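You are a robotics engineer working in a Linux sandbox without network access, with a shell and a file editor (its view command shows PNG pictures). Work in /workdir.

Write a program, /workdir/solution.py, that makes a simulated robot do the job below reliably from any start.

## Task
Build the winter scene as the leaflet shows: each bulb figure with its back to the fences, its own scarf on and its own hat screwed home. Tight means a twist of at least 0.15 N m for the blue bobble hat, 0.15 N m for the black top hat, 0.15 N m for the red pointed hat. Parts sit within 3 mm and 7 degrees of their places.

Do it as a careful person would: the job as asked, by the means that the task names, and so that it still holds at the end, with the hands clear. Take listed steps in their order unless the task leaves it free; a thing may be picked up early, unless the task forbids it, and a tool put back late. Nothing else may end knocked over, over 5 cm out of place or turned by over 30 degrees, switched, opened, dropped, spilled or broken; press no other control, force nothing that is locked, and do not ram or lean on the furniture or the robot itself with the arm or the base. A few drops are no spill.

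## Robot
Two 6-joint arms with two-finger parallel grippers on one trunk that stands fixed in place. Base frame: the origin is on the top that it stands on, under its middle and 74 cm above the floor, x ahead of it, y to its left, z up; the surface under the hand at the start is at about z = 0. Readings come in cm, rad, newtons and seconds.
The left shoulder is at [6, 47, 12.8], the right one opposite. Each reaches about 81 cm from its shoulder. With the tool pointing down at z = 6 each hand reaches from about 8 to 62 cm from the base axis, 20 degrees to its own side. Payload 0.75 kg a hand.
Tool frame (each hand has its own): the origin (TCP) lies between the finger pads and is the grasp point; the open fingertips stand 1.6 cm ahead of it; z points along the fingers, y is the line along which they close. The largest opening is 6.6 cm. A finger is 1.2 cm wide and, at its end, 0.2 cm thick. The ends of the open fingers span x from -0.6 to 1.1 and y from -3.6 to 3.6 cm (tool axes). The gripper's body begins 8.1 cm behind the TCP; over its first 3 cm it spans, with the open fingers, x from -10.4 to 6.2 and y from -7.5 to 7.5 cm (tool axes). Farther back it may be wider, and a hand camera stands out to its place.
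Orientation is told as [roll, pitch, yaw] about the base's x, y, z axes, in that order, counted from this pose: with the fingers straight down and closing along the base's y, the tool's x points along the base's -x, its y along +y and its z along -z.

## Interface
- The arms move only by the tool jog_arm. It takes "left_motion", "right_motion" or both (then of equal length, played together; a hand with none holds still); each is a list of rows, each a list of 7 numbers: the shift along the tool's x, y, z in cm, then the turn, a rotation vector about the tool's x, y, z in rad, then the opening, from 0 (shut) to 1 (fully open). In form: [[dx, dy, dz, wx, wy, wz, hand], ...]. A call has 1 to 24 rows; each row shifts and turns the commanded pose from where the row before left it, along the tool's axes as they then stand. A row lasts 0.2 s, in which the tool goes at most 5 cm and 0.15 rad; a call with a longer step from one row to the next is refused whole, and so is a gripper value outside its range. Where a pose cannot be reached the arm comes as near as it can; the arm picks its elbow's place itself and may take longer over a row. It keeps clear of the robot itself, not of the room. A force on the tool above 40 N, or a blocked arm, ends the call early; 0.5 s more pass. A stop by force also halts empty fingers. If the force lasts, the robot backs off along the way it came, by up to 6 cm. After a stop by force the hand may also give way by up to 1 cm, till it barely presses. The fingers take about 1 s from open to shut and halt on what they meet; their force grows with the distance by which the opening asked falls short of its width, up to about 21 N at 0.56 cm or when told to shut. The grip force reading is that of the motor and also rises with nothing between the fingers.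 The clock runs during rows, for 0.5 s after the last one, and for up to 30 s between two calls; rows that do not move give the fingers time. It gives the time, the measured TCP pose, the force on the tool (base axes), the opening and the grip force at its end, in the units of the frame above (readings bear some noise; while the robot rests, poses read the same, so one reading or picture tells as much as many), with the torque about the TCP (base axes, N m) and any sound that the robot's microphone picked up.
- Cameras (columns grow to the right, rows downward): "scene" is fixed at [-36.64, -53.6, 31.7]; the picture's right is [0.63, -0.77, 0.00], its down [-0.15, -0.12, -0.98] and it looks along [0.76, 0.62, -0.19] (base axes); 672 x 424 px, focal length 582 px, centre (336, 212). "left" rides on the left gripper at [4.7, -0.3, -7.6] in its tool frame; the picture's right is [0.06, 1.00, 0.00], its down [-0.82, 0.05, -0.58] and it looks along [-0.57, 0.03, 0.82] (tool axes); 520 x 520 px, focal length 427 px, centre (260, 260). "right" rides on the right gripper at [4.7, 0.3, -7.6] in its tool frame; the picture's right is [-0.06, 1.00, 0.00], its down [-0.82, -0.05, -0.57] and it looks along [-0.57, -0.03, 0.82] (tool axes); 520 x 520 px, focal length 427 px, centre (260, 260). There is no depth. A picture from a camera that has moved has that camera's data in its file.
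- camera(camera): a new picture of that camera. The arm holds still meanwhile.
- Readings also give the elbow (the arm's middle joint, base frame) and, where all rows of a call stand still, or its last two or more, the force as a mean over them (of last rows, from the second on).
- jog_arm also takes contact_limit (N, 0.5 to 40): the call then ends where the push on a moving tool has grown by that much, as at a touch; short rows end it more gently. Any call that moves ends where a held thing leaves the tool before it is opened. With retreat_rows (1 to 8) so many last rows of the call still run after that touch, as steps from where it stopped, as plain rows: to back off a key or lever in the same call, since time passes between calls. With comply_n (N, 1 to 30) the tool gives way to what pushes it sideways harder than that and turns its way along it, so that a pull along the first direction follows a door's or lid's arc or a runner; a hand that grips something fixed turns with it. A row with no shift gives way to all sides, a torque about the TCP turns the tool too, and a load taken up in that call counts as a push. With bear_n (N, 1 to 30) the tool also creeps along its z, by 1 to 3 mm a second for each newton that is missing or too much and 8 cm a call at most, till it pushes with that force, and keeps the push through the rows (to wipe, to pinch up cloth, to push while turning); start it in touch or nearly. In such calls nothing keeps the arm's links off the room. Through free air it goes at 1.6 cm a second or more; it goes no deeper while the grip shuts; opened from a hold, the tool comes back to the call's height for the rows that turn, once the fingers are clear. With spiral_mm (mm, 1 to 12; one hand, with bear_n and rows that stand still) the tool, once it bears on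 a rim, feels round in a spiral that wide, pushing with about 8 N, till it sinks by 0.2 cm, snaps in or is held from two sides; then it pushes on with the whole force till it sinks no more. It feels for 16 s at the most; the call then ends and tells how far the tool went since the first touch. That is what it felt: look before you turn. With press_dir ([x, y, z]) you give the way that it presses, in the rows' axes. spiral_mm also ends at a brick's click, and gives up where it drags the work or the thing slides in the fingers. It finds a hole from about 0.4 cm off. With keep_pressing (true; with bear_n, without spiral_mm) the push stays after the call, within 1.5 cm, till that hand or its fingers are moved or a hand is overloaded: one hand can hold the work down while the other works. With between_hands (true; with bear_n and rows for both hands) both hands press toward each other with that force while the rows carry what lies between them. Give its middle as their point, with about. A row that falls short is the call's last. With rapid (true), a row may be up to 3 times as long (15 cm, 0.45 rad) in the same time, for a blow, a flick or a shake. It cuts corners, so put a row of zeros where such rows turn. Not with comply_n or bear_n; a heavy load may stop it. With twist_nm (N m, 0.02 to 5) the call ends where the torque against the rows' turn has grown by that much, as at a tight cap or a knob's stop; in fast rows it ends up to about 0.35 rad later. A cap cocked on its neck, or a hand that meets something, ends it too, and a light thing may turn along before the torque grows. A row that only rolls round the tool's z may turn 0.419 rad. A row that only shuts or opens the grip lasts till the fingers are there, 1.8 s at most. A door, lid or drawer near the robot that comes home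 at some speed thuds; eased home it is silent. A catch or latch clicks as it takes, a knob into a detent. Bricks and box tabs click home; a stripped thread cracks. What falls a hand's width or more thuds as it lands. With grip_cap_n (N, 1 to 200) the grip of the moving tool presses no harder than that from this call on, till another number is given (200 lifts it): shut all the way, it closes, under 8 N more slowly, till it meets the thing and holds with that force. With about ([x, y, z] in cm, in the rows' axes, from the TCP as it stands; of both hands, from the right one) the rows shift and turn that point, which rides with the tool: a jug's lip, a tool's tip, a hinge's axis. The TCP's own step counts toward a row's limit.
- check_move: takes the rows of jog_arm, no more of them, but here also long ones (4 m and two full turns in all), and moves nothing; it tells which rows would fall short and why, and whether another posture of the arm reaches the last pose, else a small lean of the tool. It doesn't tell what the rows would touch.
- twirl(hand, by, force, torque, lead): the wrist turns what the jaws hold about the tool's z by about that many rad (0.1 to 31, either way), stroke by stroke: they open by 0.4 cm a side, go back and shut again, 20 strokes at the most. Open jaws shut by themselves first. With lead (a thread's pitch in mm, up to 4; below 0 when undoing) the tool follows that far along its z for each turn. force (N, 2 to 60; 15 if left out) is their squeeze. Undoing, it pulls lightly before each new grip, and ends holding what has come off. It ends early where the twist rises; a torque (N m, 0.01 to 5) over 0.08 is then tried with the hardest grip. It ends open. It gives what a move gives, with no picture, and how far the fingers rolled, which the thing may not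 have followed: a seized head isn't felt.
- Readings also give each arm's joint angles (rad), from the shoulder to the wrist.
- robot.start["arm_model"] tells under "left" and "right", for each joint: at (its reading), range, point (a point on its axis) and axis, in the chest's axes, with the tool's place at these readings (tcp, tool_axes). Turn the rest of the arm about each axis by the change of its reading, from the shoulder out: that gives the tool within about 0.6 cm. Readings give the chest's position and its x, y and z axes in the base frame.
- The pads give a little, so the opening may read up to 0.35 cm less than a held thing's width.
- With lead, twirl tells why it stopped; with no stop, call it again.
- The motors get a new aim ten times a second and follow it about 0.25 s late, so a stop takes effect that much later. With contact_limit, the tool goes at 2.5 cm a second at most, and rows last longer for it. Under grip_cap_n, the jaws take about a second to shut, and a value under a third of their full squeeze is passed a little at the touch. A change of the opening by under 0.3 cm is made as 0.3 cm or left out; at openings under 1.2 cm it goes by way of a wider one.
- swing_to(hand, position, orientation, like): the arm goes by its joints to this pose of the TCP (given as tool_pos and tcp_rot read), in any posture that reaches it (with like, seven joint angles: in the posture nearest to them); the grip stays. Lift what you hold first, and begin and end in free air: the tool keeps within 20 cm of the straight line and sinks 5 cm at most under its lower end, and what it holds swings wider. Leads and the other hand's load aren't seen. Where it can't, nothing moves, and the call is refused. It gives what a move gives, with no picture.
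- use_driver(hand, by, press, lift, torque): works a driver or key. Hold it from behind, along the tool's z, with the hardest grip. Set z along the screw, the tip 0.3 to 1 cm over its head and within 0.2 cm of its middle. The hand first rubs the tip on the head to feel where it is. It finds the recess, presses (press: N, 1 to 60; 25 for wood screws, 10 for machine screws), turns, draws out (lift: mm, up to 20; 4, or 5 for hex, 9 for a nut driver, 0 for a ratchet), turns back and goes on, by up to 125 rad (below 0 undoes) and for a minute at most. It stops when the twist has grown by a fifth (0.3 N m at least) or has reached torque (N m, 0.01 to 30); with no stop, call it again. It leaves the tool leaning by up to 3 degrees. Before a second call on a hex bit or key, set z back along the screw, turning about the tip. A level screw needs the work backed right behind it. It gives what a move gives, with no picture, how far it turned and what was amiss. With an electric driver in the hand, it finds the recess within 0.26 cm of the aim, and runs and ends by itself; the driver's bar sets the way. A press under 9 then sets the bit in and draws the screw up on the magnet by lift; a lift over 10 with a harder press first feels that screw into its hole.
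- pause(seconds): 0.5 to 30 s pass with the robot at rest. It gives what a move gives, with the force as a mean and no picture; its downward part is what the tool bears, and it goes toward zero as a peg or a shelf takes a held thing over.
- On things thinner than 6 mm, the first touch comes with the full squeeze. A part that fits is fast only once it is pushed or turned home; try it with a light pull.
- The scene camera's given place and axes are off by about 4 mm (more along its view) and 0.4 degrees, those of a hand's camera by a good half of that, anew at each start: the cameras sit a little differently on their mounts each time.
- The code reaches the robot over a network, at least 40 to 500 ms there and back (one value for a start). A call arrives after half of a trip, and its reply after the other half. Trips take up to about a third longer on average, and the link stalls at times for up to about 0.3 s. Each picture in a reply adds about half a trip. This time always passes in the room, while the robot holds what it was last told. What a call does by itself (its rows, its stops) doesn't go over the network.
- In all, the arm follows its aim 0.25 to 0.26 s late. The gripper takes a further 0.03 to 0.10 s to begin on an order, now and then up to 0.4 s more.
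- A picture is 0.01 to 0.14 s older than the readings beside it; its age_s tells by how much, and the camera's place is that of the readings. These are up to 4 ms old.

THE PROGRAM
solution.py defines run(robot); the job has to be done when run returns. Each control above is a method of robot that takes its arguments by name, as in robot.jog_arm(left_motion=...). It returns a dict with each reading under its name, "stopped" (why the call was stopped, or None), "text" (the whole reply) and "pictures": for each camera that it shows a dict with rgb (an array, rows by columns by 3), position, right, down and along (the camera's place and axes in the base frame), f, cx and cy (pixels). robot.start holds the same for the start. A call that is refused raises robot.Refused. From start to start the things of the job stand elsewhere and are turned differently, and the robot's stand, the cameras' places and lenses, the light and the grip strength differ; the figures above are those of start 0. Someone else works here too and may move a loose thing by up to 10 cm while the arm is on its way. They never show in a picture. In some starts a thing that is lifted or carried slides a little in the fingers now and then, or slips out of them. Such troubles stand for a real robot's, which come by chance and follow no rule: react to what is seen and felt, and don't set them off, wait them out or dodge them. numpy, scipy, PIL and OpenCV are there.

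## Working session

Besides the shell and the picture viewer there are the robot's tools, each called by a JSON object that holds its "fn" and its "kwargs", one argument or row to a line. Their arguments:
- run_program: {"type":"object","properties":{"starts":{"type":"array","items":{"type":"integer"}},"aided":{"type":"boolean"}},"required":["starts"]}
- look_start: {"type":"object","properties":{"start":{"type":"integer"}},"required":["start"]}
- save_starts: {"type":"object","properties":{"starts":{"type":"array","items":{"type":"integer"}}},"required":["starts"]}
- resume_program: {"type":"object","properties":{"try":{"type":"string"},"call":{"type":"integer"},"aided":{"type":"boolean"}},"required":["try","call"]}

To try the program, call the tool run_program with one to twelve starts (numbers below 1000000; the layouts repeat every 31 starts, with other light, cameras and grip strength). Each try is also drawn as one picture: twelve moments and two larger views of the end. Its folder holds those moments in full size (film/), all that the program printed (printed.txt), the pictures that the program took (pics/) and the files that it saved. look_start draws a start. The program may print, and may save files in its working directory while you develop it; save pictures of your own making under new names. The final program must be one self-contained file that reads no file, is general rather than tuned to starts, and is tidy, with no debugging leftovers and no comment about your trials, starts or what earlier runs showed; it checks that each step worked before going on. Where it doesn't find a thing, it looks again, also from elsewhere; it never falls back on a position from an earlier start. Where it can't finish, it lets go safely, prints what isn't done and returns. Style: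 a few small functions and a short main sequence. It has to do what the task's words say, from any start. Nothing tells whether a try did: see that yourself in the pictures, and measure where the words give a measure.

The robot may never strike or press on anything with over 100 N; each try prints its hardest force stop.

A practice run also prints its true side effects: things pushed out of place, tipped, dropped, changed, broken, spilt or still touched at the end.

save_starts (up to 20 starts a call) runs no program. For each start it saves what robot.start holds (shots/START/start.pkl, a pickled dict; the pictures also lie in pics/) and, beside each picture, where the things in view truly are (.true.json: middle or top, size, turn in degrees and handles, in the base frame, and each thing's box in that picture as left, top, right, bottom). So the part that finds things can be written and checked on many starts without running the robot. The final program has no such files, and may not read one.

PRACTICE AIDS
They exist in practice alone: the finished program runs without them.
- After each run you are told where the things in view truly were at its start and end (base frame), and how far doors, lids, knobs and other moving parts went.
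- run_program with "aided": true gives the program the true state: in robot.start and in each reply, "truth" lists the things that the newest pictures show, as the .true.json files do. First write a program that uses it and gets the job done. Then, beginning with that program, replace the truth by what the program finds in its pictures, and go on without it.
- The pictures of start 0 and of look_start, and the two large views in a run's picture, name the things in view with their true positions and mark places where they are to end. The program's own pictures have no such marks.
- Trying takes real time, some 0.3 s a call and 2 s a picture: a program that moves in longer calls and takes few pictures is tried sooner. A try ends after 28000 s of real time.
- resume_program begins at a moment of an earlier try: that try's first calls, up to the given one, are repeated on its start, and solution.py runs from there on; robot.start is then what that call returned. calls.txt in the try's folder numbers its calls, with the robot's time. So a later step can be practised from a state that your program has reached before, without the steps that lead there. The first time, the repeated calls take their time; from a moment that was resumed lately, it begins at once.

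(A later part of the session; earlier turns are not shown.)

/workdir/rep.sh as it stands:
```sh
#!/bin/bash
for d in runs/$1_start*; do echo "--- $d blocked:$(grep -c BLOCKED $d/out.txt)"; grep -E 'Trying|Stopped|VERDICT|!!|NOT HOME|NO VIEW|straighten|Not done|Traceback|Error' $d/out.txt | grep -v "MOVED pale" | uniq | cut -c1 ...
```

{"fn": "run_program", "kwargs": {
  "starts": [49,52,41,56,58,59,60,42],
  "aided": true
}}

```text
start 49: the program ran to its end; ended at 2371 s after 1044 calls; force stops 0; side effects: none; picture: runs/046_start49/film.png
truly, at the start (base frame, cm): pale blue plaque middle [27.1, 7.2, 0.9], turned 85.0 degrees; penguin bulb middle [39.0, 37.5, 6.6], turned -90.0 degrees; yellow scarf ring middle [26.0, -30.3, 2.0], turned 90.0 degrees; snowman bulb middle [43.9, 28.0, 6.6], turned -3.0 degrees; red scarf ring middle [26.0, -14.7, 2.0], turned 90.0 degrees; elf bulb middle [39.0, 45.0, 6.6], turned -90.0 degrees; purple scarf ring middle [26.0, -22.5, 2.0], turned 90.0 degrees; wooden fir tree middle [30.0, 45.5, 5.7], turned 90.0 degrees; craft stick fence middle [23.0, 43.5, 4.0], turned -90.0 degrees; wooden fir tree middle [31.8, 27.4, 5.7], turned -163.0 degrees; craft stick fence middle [23.0, 31.5, 4.0], turned -90.0 degrees; blue bobble hat middle [40.1, -22.9, 3.1], turned 46.0 degrees; red pointed hat middle [46.9, -13.6, 1.4], turned 66.0 degrees; hat board middle [32.0, -22.5, 0.8], turned -90.0 degrees; winter scene leaflet middle [58.0, 7.5, 13.3], turned -90.0 degrees; figure board middle [32.0, 37.5, 1.2], turned -90.0 degrees
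truly, at the end (base frame, cm): pale blue plaque middle [26.9, 7.2, 0.9], turned 84.0 degrees; penguin bulb middle [28.8, -2.1, 6.5], turned 83.0 degrees; yellow scarf ring middle [28.8, -2.0, 7.4], turned 73.0 degrees; snowman bulb middle [29.7, 6.9, 6.5], turned 82.0 degrees; red scarf ring middle [29.7, 6.9, 7.4], turned 66.0 degrees; elf bulb middle [30.6, 15.9, 6.5], turned 82.0 degrees; purple scarf ring middle [30.6, 15.9, 7.4], turned 24.0 degrees; wooden fir tree middle [21.7, -4.8, 5.6], turned 136.0 degrees; craft stick fence middle [21.4, 3.1, 3.9], turned 84.0 degrees; wooden fir tree middle [24.2, 20.0, 5.6], turned 50.0 degrees; craft stick fence middle [22.4, 12.4, 3.9], turned -96.0 degrees; blue bobble hat middle [28.8, -2.1, 12.4], turned 140.0 degrees; black top hat middle [29.7, 6.9, 11.8], turned -163.0 degrees; red pointed hat middle [30.6, 15.9, 13.2], turned -119.0 degrees; yellow t-shirt middle [38.2, -46.9, 3.1], its own corners (two of the hem, then the upper outer ends) [[39.3, -50.1, 0.9], [40.0, -47.5, 0.1], [46.8, -41.1, 0.1], [28.2, -49.6, 0.2]], the middle of its top edge [36.5, -42.5, 0.2], 21% lying open; figure board middle [31.8, 37.5, 1.2], turned -90.0 degrees

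start 52: the program ran to its end; ended at 2080 s after 1008 calls; force stops 0; side effects: none; picture: runs/046_start52/film.png
truly, at the start (base frame, cm): pale blue plaque middle [26.7, 11.1, 0.9], turned 164.0 degrees; penguin bulb middle [39.0, 42.5, 6.6], turned -90.0 degrees; yellow scarf ring middle [27.4, -24.7, 2.0], turned 93.0 degrees; snowman bulb middle [39.0, 35.0, 6.6], turned 0.0 degrees; red scarf ring middle [26.6, -9.1, 2.0], turned 93.0 degrees; elf bulb middle [39.0, 50.0, 6.6], turned -90.0 degrees; purple scarf ring middle [27.0, -16.9, 2.0], turned 93.0 degrees; wooden fir tree middle [31.6, 46.9, 5.7], turned 59.0 degrees; craft stick fence middle [23.0, 48.5, 4.0], turned -90.0 degrees; wooden fir tree middle [30.0, 34.5, 5.7], turned 90.0 degrees; craft stick fence middle [23.0, 36.5, 4.0], turned -90.0 degrees; blue bobble hat middle [35.4, -18.0, 3.1], turned 152.0 degrees; black top hat middle [44.9, -23.2, 2.5], turned -48.0 degrees; red pointed hat middle [39.9, -6.1, 2.2], turned 10.0 degrees; hat board middle [33.0, -16.6, 0.8], turned -87.0 degrees; winter scene leaflet middle [58.0, 12.5, 13.3], turned -90.0 degrees
truly, at the end (base frame, cm): pale blue plaque middle [26.7, 11.1, 0.9], turned 164.0 degrees; penguin bulb middle [36.1, 11.3, 6.5], turned 162.0 degrees; yellow scarf ring middle [36.1, 11.3, 7.4], turned 88.0 degrees; snowman bulb middle [27.5, 13.8, 6.5], turned 161.0 degrees; red scarf ring middle [27.5, 13.9, 7.4], turned -16.0 degrees; elf bulb middle [18.8, 16.4, 6.5], turned 161.0 degrees; purple scarf ring middle [18.8, 16.4, 7.4], turned 67.0 degrees; wooden fir tree middle [13.6, 10.8, 5.6], turned 101.0 degrees; craft stick fence middle [29.8, 5.1, 3.9], turned 164.0 degrees; wooden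 fir tree middle [37.5, 3.8, 5.6], turned -100.0 degrees; craft stick fence middle [20.7, 7.7, 3.9], turned -16.0 degrees; blue bobble hat middle [36.1, 11.3, 12.4], turned 127.0 degrees; black top hat middle [27.5, 13.8, 11.8], turned -38.0 degrees; red pointed hat middle [18.8, 16.4, 13.2], turned 176.0 degrees; yellow t-shirt middle [38.2, -41.9, 3.1], its own corners (two of the hem, then the upper outer ends) [[39.3, -45.1, 0.9], [40.0, -42.5, 0.1], [46.8, -36.1, 0.1], [28.2, -44.6, 0.2]], the middle of its top edge [36.5, -37.5, 0.2], 21% lying open; figure board middle [32.0, 42.6, 1.2], turned -90.0 degrees

start 41: the program ran to its end; ended at 2439 s after 1170 calls; force stops 0; side effects: none; picture: runs/046_start41/film.png
truly, at the start (base frame, cm): pale blue plaque middle [29.2, 8.3, 0.9], turned -22.0 degrees; penguin bulb middle [44.2, 37.3, 6.6], turned -98.0 degrees; yellow scarf ring middle [31.0, -30.3, 2.0], turned 90.0 degrees; snowman bulb middle [43.2, 29.9, 6.6], turned -8.0 degrees; red scarf ring middle [31.0, -14.7, 2.0], turned 90.0 degrees; elf bulb middle [45.2, 44.7, 6.6], turned -98.0 degrees; purple scarf ring middle [31.0, -22.5, 2.0], turned 90.0 degrees; wooden fir tree middle [38.0, 46.5, 5.7], turned -150.0 degrees; craft stick fence middle [29.2, 45.4, 4.0], turned -98.0 degrees; wooden fir tree middle [36.7, 32.8, 5.7], turned -113.0 degrees; craft stick fence middle [27.6, 33.5, 4.0], turned -98.0 degrees; blue bobble hat middle [41.9, -15.1, 3.1], turned -77.0 degrees; black top hat middle [46.9, -30.5, 2.5], turned -96.0 degrees; red pointed hat middle [49.5, -16.4, 2.0], turned 46.0 degrees; figure board middle [37.3, 38.2, 1.2], turned -98.0 degrees; hat board middle [37.0, -22.5, 0.8], turned -90.0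 degrees
truly, at the end (base frame, cm): pale blue plaque middle [29.3, 8.2, 0.9], turned -22.0 degrees; penguin bulb middle [19.9, 9.1, 6.5], turned -25.0 degrees; yellow scarf ring middle [19.9, 9.0, 7.4], turned -35.0 degrees; snowman bulb middle [28.2, 5.6, 6.5], turned -24.0 degrees; red scarf ring middle [28.2, 5.7, 7.4], turned -74.0 degrees; elf bulb middle [36.5, 2.2, 6.5], turned -22.0 degrees; purple scarf ring middle [36.5, 2.2, 7.4], turned -69.0 degrees; wooden fir tree middle [42.4, 7.2, 5.6], turned -66.0 degrees; craft stick fence middle [26.8, 14.6, 3.9], turned 158.0 degrees; wooden fir tree middle [19.2, 16.7, 5.6], turned -132.0 degrees; craft stick fence middle [35.5, 11.1, 3.9], turned 158.0 degrees; blue bobble hat middle [19.9, 9.1, 12.4], turned 34.0 degrees; black top hat middle [28.2, 5.6, 11.8], turned -56.0 degrees; red pointed hat middle [36.5, 2.2, 13.2], turned -162.0 degrees; yellow t-shirt middle [43.2, -46.9, 3.1], its own corners (two of the hem, then the upper outer ends) [[44.3, -50.1, 0.9], [45.0, -47.5, 0.1], [51.8, -41.1, 0.1], [33.2, -49.6, 0.2]], the middle of its top edge [41.5, -42.5, 0.2], 21% lying open; figure board middle [37.3, 38.3, 1.2], turned -97.0 degrees

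start 56: the program ran to its end; ended at 1908 s after 953 calls; force stops 0; side effects: none; picture: runs/046_start56/film.png
truly, at the start (base frame, cm): pale blue plaque middle [32.0, 8.0, 0.9], turned 163.0 degrees; penguin bulb middle [44.3, 37.4, 6.6], turned -94.0 degrees; yellow scarf ring middle [31.0, -30.3, 2.0], turned 90.0 degrees; snowman bulb middle [43.9, 29.9, 6.6], turned -4.0 degrees; red scarf ring middle [31.0, -14.7, 2.0], turned 90.0 degrees; elf bulb middle [44.8, 44.9, 6.6], turned -94.0 degrees; purple scarf ring middle [31.0, -22.5, 2.0], turned 90.0 degrees; wooden fir tree middle [37.5, 43.2, 5.7], turned 73.0 degrees; craft stick fence middle [28.7, 44.4, 4.0], turned -94.0 degrees; wooden fir tree middle [32.7, 27.5, 5.7], turned -115.0 degrees; craft stick fence middle [28.0, 32.4, 4.0], turned -94.0 degrees; blue bobble hat middle [48.7, -30.6, 3.1], turned -66.0 degrees; black top hat middle [39.8, -31.5, 2.5], turned -37.0 degrees; red pointed hat middle [47.7, -19.9, 2.2], turned -94.0 degrees; hat board middle [37.0, -22.5, 0.8], turned -90.0 degrees; figure board middle [37.4, 37.9, 1.2], turned -94.0 degrees
truly, at the end (base frame, cm): pale blue plaque middle [32.0, 8.0, 0.9], turned 163.0 degrees; penguin bulb middle [41.5, 8.0, 6.5], turned 161.0 degrees; yellow scarf ring middle [41.5, 8.0, 7.4], turned 66.0 degrees; snowman bulb middle [32.9, 10.7, 6.5], turned 161.0 degrees; red scarf ring middle [32.9, 10.7, 7.4], turned 75.0 degrees; elf bulb middle [24.3, 13.4, 6.5], turned 160.0 degrees; purple scarf ring middle [24.3, 13.4, 7.4], turned 82.0 degrees; wooden fir tree middle [42.8, 0.5, 5.6], turned 12.0 degrees; craft stick fence middle [35.0, 1.8, 3.9], turned -17.0 degrees; wooden fir tree middle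 [18.9, 7.9, 5.6], turned 157.0 degrees; craft stick fence middle [26.1, 4.6, 3.9], turned -17.0 degrees; blue bobble hat middle [41.5, 8.0, 12.4], turned -86.0 degrees; black top hat middle [32.9, 10.7, 11.8], turned 128.0 degrees; red pointed hat middle [24.3, 13.4, 13.2], turned -167.0 degrees; yellow t-shirt middle [43.1, -46.9, 3.0], its own corners (two of the hem, then the upper outer ends) [[44.3, -50.1, 0.9], [45.0, -47.5, 0.1], [51.8, -41.1, 0.1], [33.2, -49.6, 0.2]], the middle of its top edge [41.5, -42.5, 0.2], 21% lying open; figure board middle [37.4, 37.8, 1.2], turned -93.0 degrees

start 58: the program ran to its end; ended at 2794 s after 1172 calls; force stops 0; side effects: none; picture: runs/046_start58/film.png
truly, at the start (base frame, cm): pale blue plaque middle [37.6, 7.4, 0.9], turned -88.0 degrees; penguin bulb middle [44.6, 37.7, 6.6], turned -91.0 degrees; yellow scarf ring middle [31.7, -31.0, 2.0], turned 91.0 degrees; snowman bulb middle [44.5, 30.2, 6.6], turned -1.0 degrees; red scarf ring middle [31.5, -15.4, 2.0], turned 91.0 degrees; elf bulb middle [44.7, 45.2, 6.6], turned -91.0 degrees; purple scarf ring middle [31.6, -23.2, 2.0], turned 91.0 degrees; wooden fir tree middle [35.7, 45.8, 5.7], turned 89.0 degrees; craft stick fence middle [28.7, 43.9, 4.0], turned -91.0 degrees; wooden fir tree middle [37.8, 37.8, 5.7], turned -177.0 degrees; craft stick fence middle [28.5, 31.9, 4.0], turned -91.0 degrees; blue bobble hat middle [47.7, -23.7, 3.1], turned -176.0 degrees; black top hat middle [41.1, -29.3, 2.5], turned 175.0 degrees; red pointed hat middle [17.6, -17.5, 1.4], turned -22.0 degrees; hat board middle [37.6, -23.1, 0.8], turned -89.0 degrees; figure board middle [37.6, 37.8, 1.2], turned -91.0 degrees
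truly, at the end (base frame, cm): pale blue plaque middle [37.6, 7.4, 0.9], turned -88.0 degrees; penguin bulb middle [34.5, 16.3, 6.5], turned -90.0 degrees; yellow scarf ring middle [34.5, 16.3, 7.4], turned -43.0 degrees; snowman bulb middle [34.8, 7.3, 6.5], turned -90.0 degrees; red scarf ring middle [34.8, 7.3, 7.4], turned 73.0 degrees; elf bulb middle [35.1, -1.7, 6.5], turned -89.0 degrees; purple scarf ring middle [35.2, -1.7, 7.4], turned -100.0 degrees; wooden fir tree middle [42.0, -5.0, 5.6], turned 104.0 degrees; craft stick fence middle [42.5, 12.2, 3.9], turned 92.0 degrees; wooden fir tree middle [41.2, 20.0, 5.6], turned 115.0 degrees; craft stick fence middle [42.8, 2.9, 3.9], turned 92.0 degrees; blue bobble hat middle [34.5, 16.3, 12.4], turned 139.0 degrees; black top hat middle [34.8, 7.3, 11.8], turned 42.0 degrees; red pointed hat middle [35.1, -1.7, 13.2], turned -26.0 degrees; yellow t-shirt middle [43.2, -46.9, 3.1], its own corners (two of the hem, then the upper outer ends) [[44.3, -50.1, 0.9], [45.0, -47.5, 0.1], [51.8, -41.1, 0.1], [33.2, -49.6, 0.2]], the middle of its top edge [41.5, -42.5, 0.2], 21% lying open; figure board middle [37.6, 37.8, 1.2], turned -91.0 degrees

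start 59: the program ran to its end; ended at 2612 s after 1179 calls; force stops 0; side effects: none; picture: runs/046_start59/film.png
truly, at the start (base frame, cm): pale blue plaque middle [28.9, 0.1, 0.9], turned -171.0 degrees; penguin bulb middle [45.1, 34.7, 6.6], turned -90.0 degrees; yellow scarf ring middle [31.0, -35.3, 2.0], turned 90.0 degrees; snowman bulb middle [45.1, 27.2, 6.6], turned 0.0 degrees; red scarf ring middle [31.0, -19.7, 2.0], turned 90.0 degrees; elf bulb middle [50.1, 44.1, 6.6], turned -122.0 degrees; purple scarf ring middle [31.0, -27.5, 2.0], turned 90.0 degrees; wooden fir tree middle [38.8, 40.2, 5.7], turned 1.0 degrees; craft stick fence middle [29.0, 40.6, 4.0], turned -90.0 degrees; wooden fir tree middle [37.1, 22.1, 4.9], turned -179.0 degrees; craft stick fence middle [29.1, 28.6, 4.0], turned -90.0 degrees; blue bobble hat middle [48.5, -21.8, 3.1], turned -168.0 degrees; black top hat middle [44.1, -28.6, 2.5], turned -29.0 degrees; red pointed hat middle [38.5, -14.1, 1.7], turned -22.0 degrees; hat board middle [37.0, -27.5, 0.8], turned -90.0 degrees; winter scene leaflet middle [63.0, 2.5, 13.3], turned -90.0 degrees
truly, at the end (base frame, cm): pale blue plaque middle [30.9, 0.8, 0.9], turned -172.0 degrees; penguin bulb middle [39.4, 4.8, 6.5], turned -172.0 degrees; yellow scarf ring middle [39.5, 4.8, 7.4], turned -88.0 degrees; snowman bulb middle [30.5, 3.6, 6.5], turned -174.0 degrees; red scarf ring middle [30.5, 3.6, 7.4], turned -45.0 degrees; elf bulb middle [21.6, 2.3, 6.5], turned -172.0 degrees; wooden fir tree middle [43.8, -1.4, 5.6], turned 67.0 degrees; craft stick fence middle [36.2, -3.5, 3.9], turned -172.0 degrees; wooden fir tree middle [19.1, -5.0, 5.6], turned 97.0 degrees; craft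 stick fence middle [27.0, -4.9, 3.9], turned 8.0 degrees; blue bobble hat middle [39.4, 4.8, 12.4], turned 167.0 degrees; black top hat middle [30.5, 3.6, 11.8], turned -161.0 degrees; red pointed hat middle [21.6, 2.3, 13.2], turned -100.0 degrees; yellow t-shirt middle [43.2, -51.9, 3.1], its own corners (two of the hem, then the upper outer ends) [[44.3, -55.1, 0.9], [45.0, -52.5, 0.1], [51.8, -46.1, 0.1], [33.2, -54.6, 0.2]], the middle of its top edge [41.5, -47.5, 0.2], 21% lying open; figure board middle [37.9, 34.7, 1.2], turned -90.0 degrees; red tea towel middle [39.1, 58.6, 1.7], its own corners [[39.8, 49.3, 0.8], [22.1, 55.2, 0.9], [58.7, 59.6, 0.1], [38.8, 49.5, 0.1]], 37% lying open

start 60: the program ran to its end; ended at 2069 s after 968 calls; force stops 0; side effects: none; picture: runs/046_start60/film.png
truly, at the start (base frame, cm): pale blue plaque middle [34.1, 9.8, 0.9], turned -21.0 degrees; penguin bulb middle [44.3, 38.7, 6.6], turned -82.0 degrees; yellow scarf ring middle [31.0, -30.3, 2.0], turned 90.0 degrees; snowman bulb middle [45.3, 31.2, 6.6], turned 8.0 degrees; red scarf ring middle [31.0, -14.7, 2.0], turned 90.0 degrees; elf bulb middle [47.4, 49.6, 6.6], turned 91.0 degrees; purple scarf ring middle [31.0, -22.5, 2.0], turned 90.0 degrees; wooden fir tree middle [37.0, 48.8, 5.7], turned 110.0 degrees; craft stick fence middle [27.6, 42.5, 4.0], turned -82.0 degrees; wooden fir tree middle [36.4, 29.5, 5.7], turned 98.0 degrees; craft stick fence middle [29.2, 30.6, 4.0], turned -82.0 degrees; blue bobble hat middle [50.9, -24.7, 2.9], turned 115.0 degrees; black top hat middle [37.2, -26.4, 2.5], turned 86.0 degrees; red pointed hat middle [39.3, -19.0, 2.2], turned -8.0 degrees; hat board middle [37.0, -22.5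, 0.8], turned -90.0 degrees; figure board middle [37.3, 37.7, 1.2], turned -82.0 degrees
truly, at the end (base frame, cm): pale blue plaque middle [34.1, 9.9, 0.9], turned -22.0 degrees; penguin bulb middle [24.7, 10.6, 6.5], turned -24.0 degrees; yellow scarf ring middle [24.7, 10.5, 7.4], turned 64.0 degrees; snowman bulb middle [33.0, 7.3, 6.5], turned -23.0 degrees; red scarf ring middle [33.0, 7.3, 7.4], turned 69.0 degrees; elf bulb middle [41.4, 4.0, 6.5], turned -24.0 degrees; purple scarf ring middle [41.4, 3.9, 7.4], turned -78.0 degrees; wooden fir tree middle [23.9, 18.2, 5.6], turned 95.0 degrees; craft stick fence middle [31.5, 16.3, 3.9], turned 158.0 degrees; wooden fir tree middle [47.2, 9.0, 5.6], turned 15.0 degrees; craft stick fence middle [40.3, 12.8, 3.9], turned 158.0 degrees; blue bobble hat middle [24.7, 10.6, 12.4], turned -178.0 degrees; black top hat middle [33.0, 7.3, 11.8], turned 34.0 degrees; red pointed hat middle [41.4, 4.0, 13.2], turned -167.0 degrees; yellow t-shirt middle [43.2, -46.9, 3.1], its own corners (two of the hem, then the upper outer ends) [[44.3, -50.1, 0.9], [45.0, -47.5, 0.1], [51.8, -41.1, 0.1], [33.2, -49.6, 0.2]], the middle of its top edge [41.5, -42.5, 0.2], 21% lying open; figure board middle [37.2, 37.7, 1.2], turned -82.0 degrees

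start 42: the program ran to its end; ended at 3027 s after 1185 calls; force stops 0; side effects: none; picture: runs/046_start42/film.png
truly, at the start (base frame, cm): pale blue plaque middle [28.5, 12.5, 0.9], turned -22.0 degrees; penguin bulb middle [44.0, 42.5, 6.6], turned -90.0 degrees; yellow scarf ring middle [31.0, -25.3, 2.0], turned 90.0 degrees; snowman bulb middle [44.0, 35.0, 6.6], turned 0.0 degrees; red scarf ring middle [31.0, -9.7, 2.0], turned 90.0 degrees; elf bulb middle [44.0, 50.0, 6.6], turned -90.0 degrees; purple scarf ring middle [31.0, -17.5, 2.0], turned 90.0 degrees; wooden fir tree middle [35.0, 50.5, 5.7], turned 90.0 degrees; craft stick fence middle [28.0, 48.5, 4.0], turned -90.0 degrees; wooden fir tree middle [33.2, 32.9, 5.7], turned -122.0 degrees; craft stick fence middle [28.0, 36.5, 4.0], turned -90.0 degrees; blue bobble hat middle [40.5, -15.4, 3.1], turned 124.0 degrees; black top hat middle [49.5, -23.9, 2.5], turned -115.0 degrees; red pointed hat middle [47.2, -6.9, 2.0], turned 156.0 degrees; figure board middle [37.0, 42.5, 1.2], turned -90.0 degrees; hat board middle [37.0, -17.5, 0.8], turned -90.0 degrees
truly, at the end (base frame, cm): pale blue plaque middle [28.6, 12.5, 0.9], turned -22.0 degrees; penguin bulb middle [41.1, 24.2, 5.8], turned -166.0 degrees; yellow scarf ring middle [40.8, 24.1, 6.8], turned -52.0 degrees; snowman bulb middle [27.6, 9.8, 6.5], turned -22.0 degrees; red scarf ring middle [27.5, 9.8, 7.4], turned 2.0 degrees; elf bulb middle [35.9, 6.4, 6.5], turned -22.0 degrees; purple scarf ring middle [35.8, 6.5, 7.4], turned 76.0 degrees; wooden fir tree middle [35.0, 50.5, 5.7], turned 90.0 degrees; craft stick fence middle [28.0, 48.5, 4.0], turned -90.0 degrees; wooden fir tree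 middle [33.2, 32.9, 5.7], turned -122.0 degrees; craft stick fence middle [28.0, 36.5, 4.0], turned -90.0 degrees; blue bobble hat middle [41.1, 24.2, 11.7], turned -65.0 degrees; black top hat middle [49.5, -23.9, 2.5], turned -115.0 degrees; red pointed hat middle [47.2, -6.8, 2.0], turned 156.0 degrees; yellow t-shirt middle [43.2, -41.9, 3.1], its own corners (two of the hem, then the upper outer ends) [[44.3, -45.1, 0.9], [45.0, -42.5, 0.1], [51.8, -36.1, 0.1], [33.2, -44.6, 0.2]], the middle of its top edge [41.5, -37.5, 0.2], 21% lying open; figure board middle [37.0, 42.5, 1.2], turned -90.0 degrees
```

```bash
cd /workdir && ./rep.sh 046 220 30
```

```text
--- runs/046_start41 blocked:5
  972   NOT HOME d[-0.26 -0.03  0.32] t0.7 y0.4 [0.2 2.6 5.6] 5.68
 2439  VERDICT OK cpu311 real1731
--- runs/046_start42 blocked:1
  708   NOT HOME d[-0.01  0.23  0.66] t0.3 y-0.2 [0.4 3.2 3.6] 5.6
  937   NOT HOME d[-0.11  0.2   1.12] t0.8 y-0.1 [3.7 7.6 0.7] 5.48
  964   NOT HOME d[-0.04 -0.05  0.46] t0.6 y-0.0 [4.4 6.3 2.3] 5.48
 1288   !!MOVED penguin bulb [19.2, 13.3, 6.5] -22.0 0 -> [17.9, 11.5, 7.6] -25.0 0
 1288   !!MOVED yellow scarf ring [19.3, 13.2, 7.4] 115.0 4 -> [17.9, 11.4, 8.5] 112.0 4
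 1299   straighten
 1337   straighten
 1366   !!MOVED penguin bulb [18.0, 11.6, 7.6] -24.0 0 -> [24.1, 17.1, 4.5] -51.0 100
 1366   !!MOVED yellow scarf ring [18.0, 11.6, 8.5] 113.0 3 -> [24.8, 17.9, 4.6] 139.0 92
 1445   straighten
Trying again: the bobble hat is far from its place.
Trying again: the yellow scarf is not found.
Trying again: the penguin is not found.
Trying again: the penguin is no longer where it was.
 2713   !!MOVED yellow scarf ring [24.8, 17.9, 4.6] 139.0 92 -> [41.2, 24.4, 9.0] -53.0 11
 2713   !!MOVED blue bobble hat [28.0, 21.4, 3.5] 146.0 100 -> [41.5, 24.3, 13.8] -66.0 2
 2739   !!MOVED yellow scarf ring [41.2, 24.4, 9.0] -53.0 11 -> [40.8, 24.1, 6.8] -52.0 11
 2739   !!MOVED blue bobble hat [41.6, 24.3, 13.8] -66.0 2 -> [41.1, 24.2, 11.7] -65.0 0
Trying again: the penguin is not found.
Not done: penguin, yellow scarf, bobble hat, top hat, pointed hat, left fence, right fence, left tree, right tree.
 3027  VERDICT ['penguin 24.48 t0 y-144', 'yellow scarf 24.16 t11 y0', 'bobble hat 24.48 t0 y0', 'top hat 41.36 t0 y0', 'pointed hat 20.73 t118 y0', 'left fence 17.70 t0 y-68', 'right fence 22.20 t0 y-68', 'left tree 18.
--- runs/046_start49 blocked:2
 1133   !!MOVED yellow scarf ring [29.3, -1.9, 7.4] 78.0 3 -> [28.9, -2.0, 7.4] 73.0 3
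 1452   !!MOVED winter scene leaflet [58.0, 7.5, 13.3] -90.0 0 -> [58.5, 7.9, 13.3] -89.0 0
 2371  VERDICT OK cpu306 real1694
--- runs/046_start52 blocked:2
 2080  VERDICT OK cpu264 real1523
--- runs/046_start56 blocked:0
  538   NOT HOME d[-0.08  0.14  0.32] t0.3 y0.2 [0.8 1.8 3.1] 5.69
 1908  VERDICT OK cpu255 real1429
--- runs/046_start58 blocked:2
  547   NOT HOME d[0.19 0.13 0.36] t1.0 y-0.1 [ 1.6 -0.9 13.3] 2.39
 1223   NOT HOME d[0.07 0.4  0.36] t1.2 y0.1 [3.9 7.  2.9] 5.63
 2794  VERDICT OK cpu374 real1892
--- runs/046_start59 blocked:6
Trying again: the fingers have missed the top hat.
 1878   NOT HOME d[-0.06  0.04  0.39] t0.5 y0.1 [-0.1 -5.4 10. ] 0.7
 1935   NOT HOME d[-0.06  0.08  0.46] t1.5 y-0.7 [ 1.1 -9.9  9.6] 0.7
 1947   !!MOVED penguin bulb [39.6, 4.3, 6.5] -172.0 0 -> [39.4, 4.6, 6.5] -172.0 0
 1947   !!MOVED snowman bulb [30.7, 3.1, 6.5] -174.0 0 -> [30.5, 3.4, 6.5] -174.0 0
 1947   !!MOVED red scarf ring [30.7, 3.1, 7.4] -46.0 2 -> [30.6, 3.5, 7.4] -46.0 1
 1947   !!MOVED blue bobble hat [39.6, 4.3, 12.4] 167.0 0 -> [39.4, 4.6, 12.4] 167.0 0
 1947   !!MOVED black top hat [30.7, 3.1, 11.8] -162.0 0 -> [30.5, 3.4, 11.8] -162.0 0
 2612  VERDICT OK cpu317 real1832
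--- runs/046_start60 blocked:0
 2068  VERDICT OK cpu314 real1562
```

```bash
cd /workdir && cat ctx.sh; ./ctx.sh 046_start42 "!!MOVED penguin" 45 30 1 | cut -c1-220
```

```text
#!/bin/bash
# ctx.sh run pattern before [after] [nth]
grep -v "MOVED craft\|MOVED wooden" runs/$1/out.txt | awk -v p="$2" -v b=$3 -v a=${4:-0} -v n=${5:-1} '{L[NR]=$0} $0~p&&++c==n{m=NR} END{for(i=m-b;i<=m+a;i++)if(i in L)print substr(L[i],1,165)}' | sed 's/  */ /g'
 773 plan left p20 @[0. 0. 1.1] in
 790 last 85 m0.57(l0.41 s0.51 n49) [-0.05 -0.08 -0.01] Terr[ 0. 0.07 -0.03] tilt 0/0
 797 grasp left 5.48 [-0.16 0. -0. ]
 828 base s0.77 n225 d[ 0.08 -0.05 -0.04] t0.4 y0.0
 828 load [87, 88, 89] s0.49 n99 d[-0.02 -0.03 0.12] t0.7 y0.0 Tmm[-0.3 -0.8 1.9] tilt 1/0
 848 home d[-0.03 -0.04 0.13] t0.2 y0.0 [ 2.2 -0.8 12.7] 5.48
 852 == red scarf 2 cpu134 real685 mem417 call362
 862 near [90, 91] m0.77(l0.29 s0.67 n108) Terr[-0.04 0.06 0.03] tilt 0/1 | d[-0.03 0.03 0.07] t0.4 y-2.2
 862 == purple scarf 1 cpu135 real691 mem417 call366
 874 near [92, 93] m0.87(l0.40 s0.58 n123) Terr[0.11 0.11 0.01] tilt 0/0 
 874 find purple scarf [92, 93] m0.91(l0.42 s0.58 n125) Terr[0.11 0.11 0.01] tilt 0/0
 874 plan right p20 @[0. 0. 1.1] in
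 888 last 94 m0.56(l0.40 s0.49 n47) [-0.05 0.01 0. ] Terr[0.07 0.12 0.01] tilt 0/0
 895 grasp right 5.51 [ 0.06 0. -0.16]
 920 base s0.53 n143 d[ 0.06 0.11 -0.05] t0.2 y-0.0
 920 load [96, 97, 98] s0.41 n87 d[-0.07 0.04 0.13] t0.5 y-0.0 Tmm[0.9 1.8 1.8] tilt 0/0
 937 NOT HOME d[-0.11 0.2 1.12] t0.8 y-0.1 [3.7 7.6 0.7] 5.48
 946 base s0.64 n162 d[-0.1 0.1 -0.04] t0.3 y0.0
 946 load [99, 100, 101] s0.46 n98 d[ 0.34 -0.02 -0.18] t1.1 y0.0 Tmm[ 2.7 -1.2 0.2] tilt 1/1
 949 ease True [-0.25 -0.07 0.41]
 964 NOT HOME d[-0.04 -0.05 0.46] t0.6 y-0.0 [4.4 6.3 2.3] 5.48
 975 base s0.52 n120 d[ 0.09 -0.04 -0.03] t0.3 y-0.0
 975 load [102, 103, 104] s0.43 n94 d[ 0.13 -0.14 -0.02] t0.8 y0.0 Tmm[ 0.9 -2. 0.9] tilt 1/1
 999 home d[-0.09 0.01 0.03] t1.5 y-0.6 [2.3 5. 7.6] 5.48
 1002 == purple scarf 2 cpu145 real763 mem417 call446
 1013 near [105, 106] m0.85(l0.19 s0.83 n119) Terr[-0.04 0.08 -0.08] tilt 3/4 | d[-0.02 -0.07 0.05] t2.1 y1.2
 1013 == bobble hat 1 cpu146 real768 mem417 call451
 1026 near [107, 108] m1.17(l0.48 s0.69 n165) Terr[0.06 0.18 0.18] tilt 0/0 
 1026 plan right p30 @[-0. 0. 1.6] in
 1034 last 109 m0.75(l0.27 s0.76 n96) [ 0.1 -0. -0.02] Terr[0.16 0.18 0.16] tilt 0/0
 1041 grasp right 3.31 [-0.03 0. 0.04]
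 1065 base s0.50 n64 d[-0.16 -0.06 -0.02] t0.1 y0.0
 1065 load [111, 112, 113] s0.47 n110 d[ 0.4 -0.31 -0.27] t5.4 y0.1 Tmm[-0.3 -0. 0.2] tilt 6/1
 1080 lineup 15s d[ 0. 0.01 -0.01] t0.7 y-0.6
 1086 BLOCKED d[-0.1 0.08 1.21] t1.1 y-0.5
 1100 base s0.60 n86 d[ 0. 0.02 -0.03] t0.1 y0.0
 1100 load [114, 115, 116] s0.50 n109 d[-0.22 0.19 0.12] t5.1 y0.1 Tmm[-0.4 0.4 1.1] tilt 5/6
 1112 lineup 12s d[ 0.08 -0.04 -0.08] t1.0 y0.1
 1126 home d[-0.01 -0.04 0.11] t0.7 y-0.1 [ 3.5 11.3 5.2] 3.33
 1131 == bobble hat 2 cpu154 real826 mem417 call509
 1141 near [117, 118] m0.98(l0.51 s0.55 n127) Terr[-0.01 0.01 0.08] tilt 0/0 | d[0.02 0.11 0.24] t0.3 y-2.8
 1151 last 119 m0.71(l0.27 s0.72 n91) [ 0.16 -0.05 0.07] Terr[ 0.03 -0.05 -0.09] tilt 0/0
 1264 turned 0.92 of 1.92 -> 12.4 left True [' w3.48 tq0.10', '! w3.48 tq-0.04']
 1281 turned 0.31 of 0.45 -> 12.7 left True ['! w3.48 tq-0.04', '! w3.36 tq-0.09']
 1284 == bobble hat 3 cpu156 real895 mem417 call569
 1288 !!MOVED penguin bulb [19.2, 13.3, 6.5] -22.0 0 -> [17.9, 11.5, 7.6] -25.0 0
 1288 !!MOVED yellow scarf ring [19.3, 13.2, 7.4] 115.0 4 -> [17.9, 11.4, 8.5] 112.0 4
 1294 near [120, 121] m0.01(l-0.08 s0.25 n53) Terr[ 0.18 0.73 -1.06] tilt 0/0 | d[ 0.59 -1.33 0.21] t0.3 y-2.8
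 1299 near [120, 121, 122] m1.13(l0.59 s0.54 n157) Terr[-0.05 -0.12 -0.05] tilt 0/0 
 1299 straighten
 1310 last 123 m0.60(l0.27 s0.64 n79) [ 0.02 -0. 0.01] Terr[-0.03 -0.12 -0.04] tilt 0/0
 1317 grasp left 3.48 [ 0.05 -0.02 -0.02]
 1320 ease False [-0.07 1.22 1.36]
 1325 == bobble hat 4 cpu159 real915 mem417 call589
 1337 near [124, 125] m0.98(l0.48 s0.59 n130) Terr[-0.05 0. -0.03] tilt 0/0 
 1337 straighten
 1344 last 126 m0.65(l0.26 s0.68 n86) [-0.02 -0.06 -0. ] Terr[-0.06 -0.05 -0.03] tilt 0/0
 1351 grasp left 3.48 [ 0.06 -0.02 -0.05]
 1356 ease False [0.02 0.75 1.01]
 1360 == bobble hat 5 cpu161 real932 mem417 call608
 1366 !!MOVED penguin bulb [18.0, 11.6, 7.6] -24.0 0 -> [24.1, 17.1, 4.5] -51.0 100
 1366 !!MOVED yellow scarf ring [18.0, 11.6, 8.5] 113.0 3 -> [24.8, 17.9, 4.6] 139.0 92
 1371 near [127, 128] m-0.19(l-0.19 s0.02 n4) Terr[-8.75 -8.77 9.09] tilt 0/100 | d[ 0.32 -0.68 0.36] t0.3 y7.3
 1376 near [127, 128, 129] m-0.21(l-0.21 s0.05 n19) Terr[-8.09 -8.04 10.72] tilt 0/100 
 1384 near [127, 128, 129, 130] m-0.16(l-0.23 s0.16 n69) Terr[-8.86 -8.47 9.35] tilt 0/100 | d[ 0.17 -0.39 0.62] t0.3 y7.2
 1432 find bobble hat [131, 132, 133, 134, 135, 136, 137, 138] m1.14(l0.53 s0.61 n412) Terr[-0.11 0.07 -0.1 ] tilt 100/100
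 1445 near [139, 140] m0.97(l0.34 s0.64 n162) Terr[-0.1 0.06 0. ] tilt 99/100 
 1445 straighten
Trying again: the bobble hat is far from its place.
 1455 review
 1485 near yellow scarf [142, 143, 144, 145] m-0.18(l-0.23 s0.21 n33) Terr[-5.75 -4.9 2.15] tilt 17/92 | d[ 0.21 -0.05 -0.62] t16.8 y0.1
 1485 near red scarf [142, 143, 144, 145] m0.91(l0.26 s0.65 n174) Terr[ 0.03 0.04 -0.12] tilt 0/1 | d[ 0.1 -0.03 -0.11] t0.0 y4.9
 1485 near purple scarf [142, 143, 144, 145] m0.91(l0.18 s0.79 n140) Terr[-0.01 0.01 -0.03] tilt 4/4 | d[-0.02 0.04 -0.02] t3.7 y-0.1
 1485 == yellow scarf 3 cpu180 real1000 mem417 call653
 1498 near [146, 147] m-0.17(l-0.19 s0.14 n23) Terr[-5.77 -4.83 2.73] tilt 0/92 | d[ 0.15 -0.16 -0.06] t0.0 y0.0
 1503 near [146, 147, 148] m-0.17(l-0.21 s0.17 n43) Terr[-5.53 -4.74 3.12] tilt 8/92 | d[0.29 0.12 0.33] t8.2 y-0.2
```

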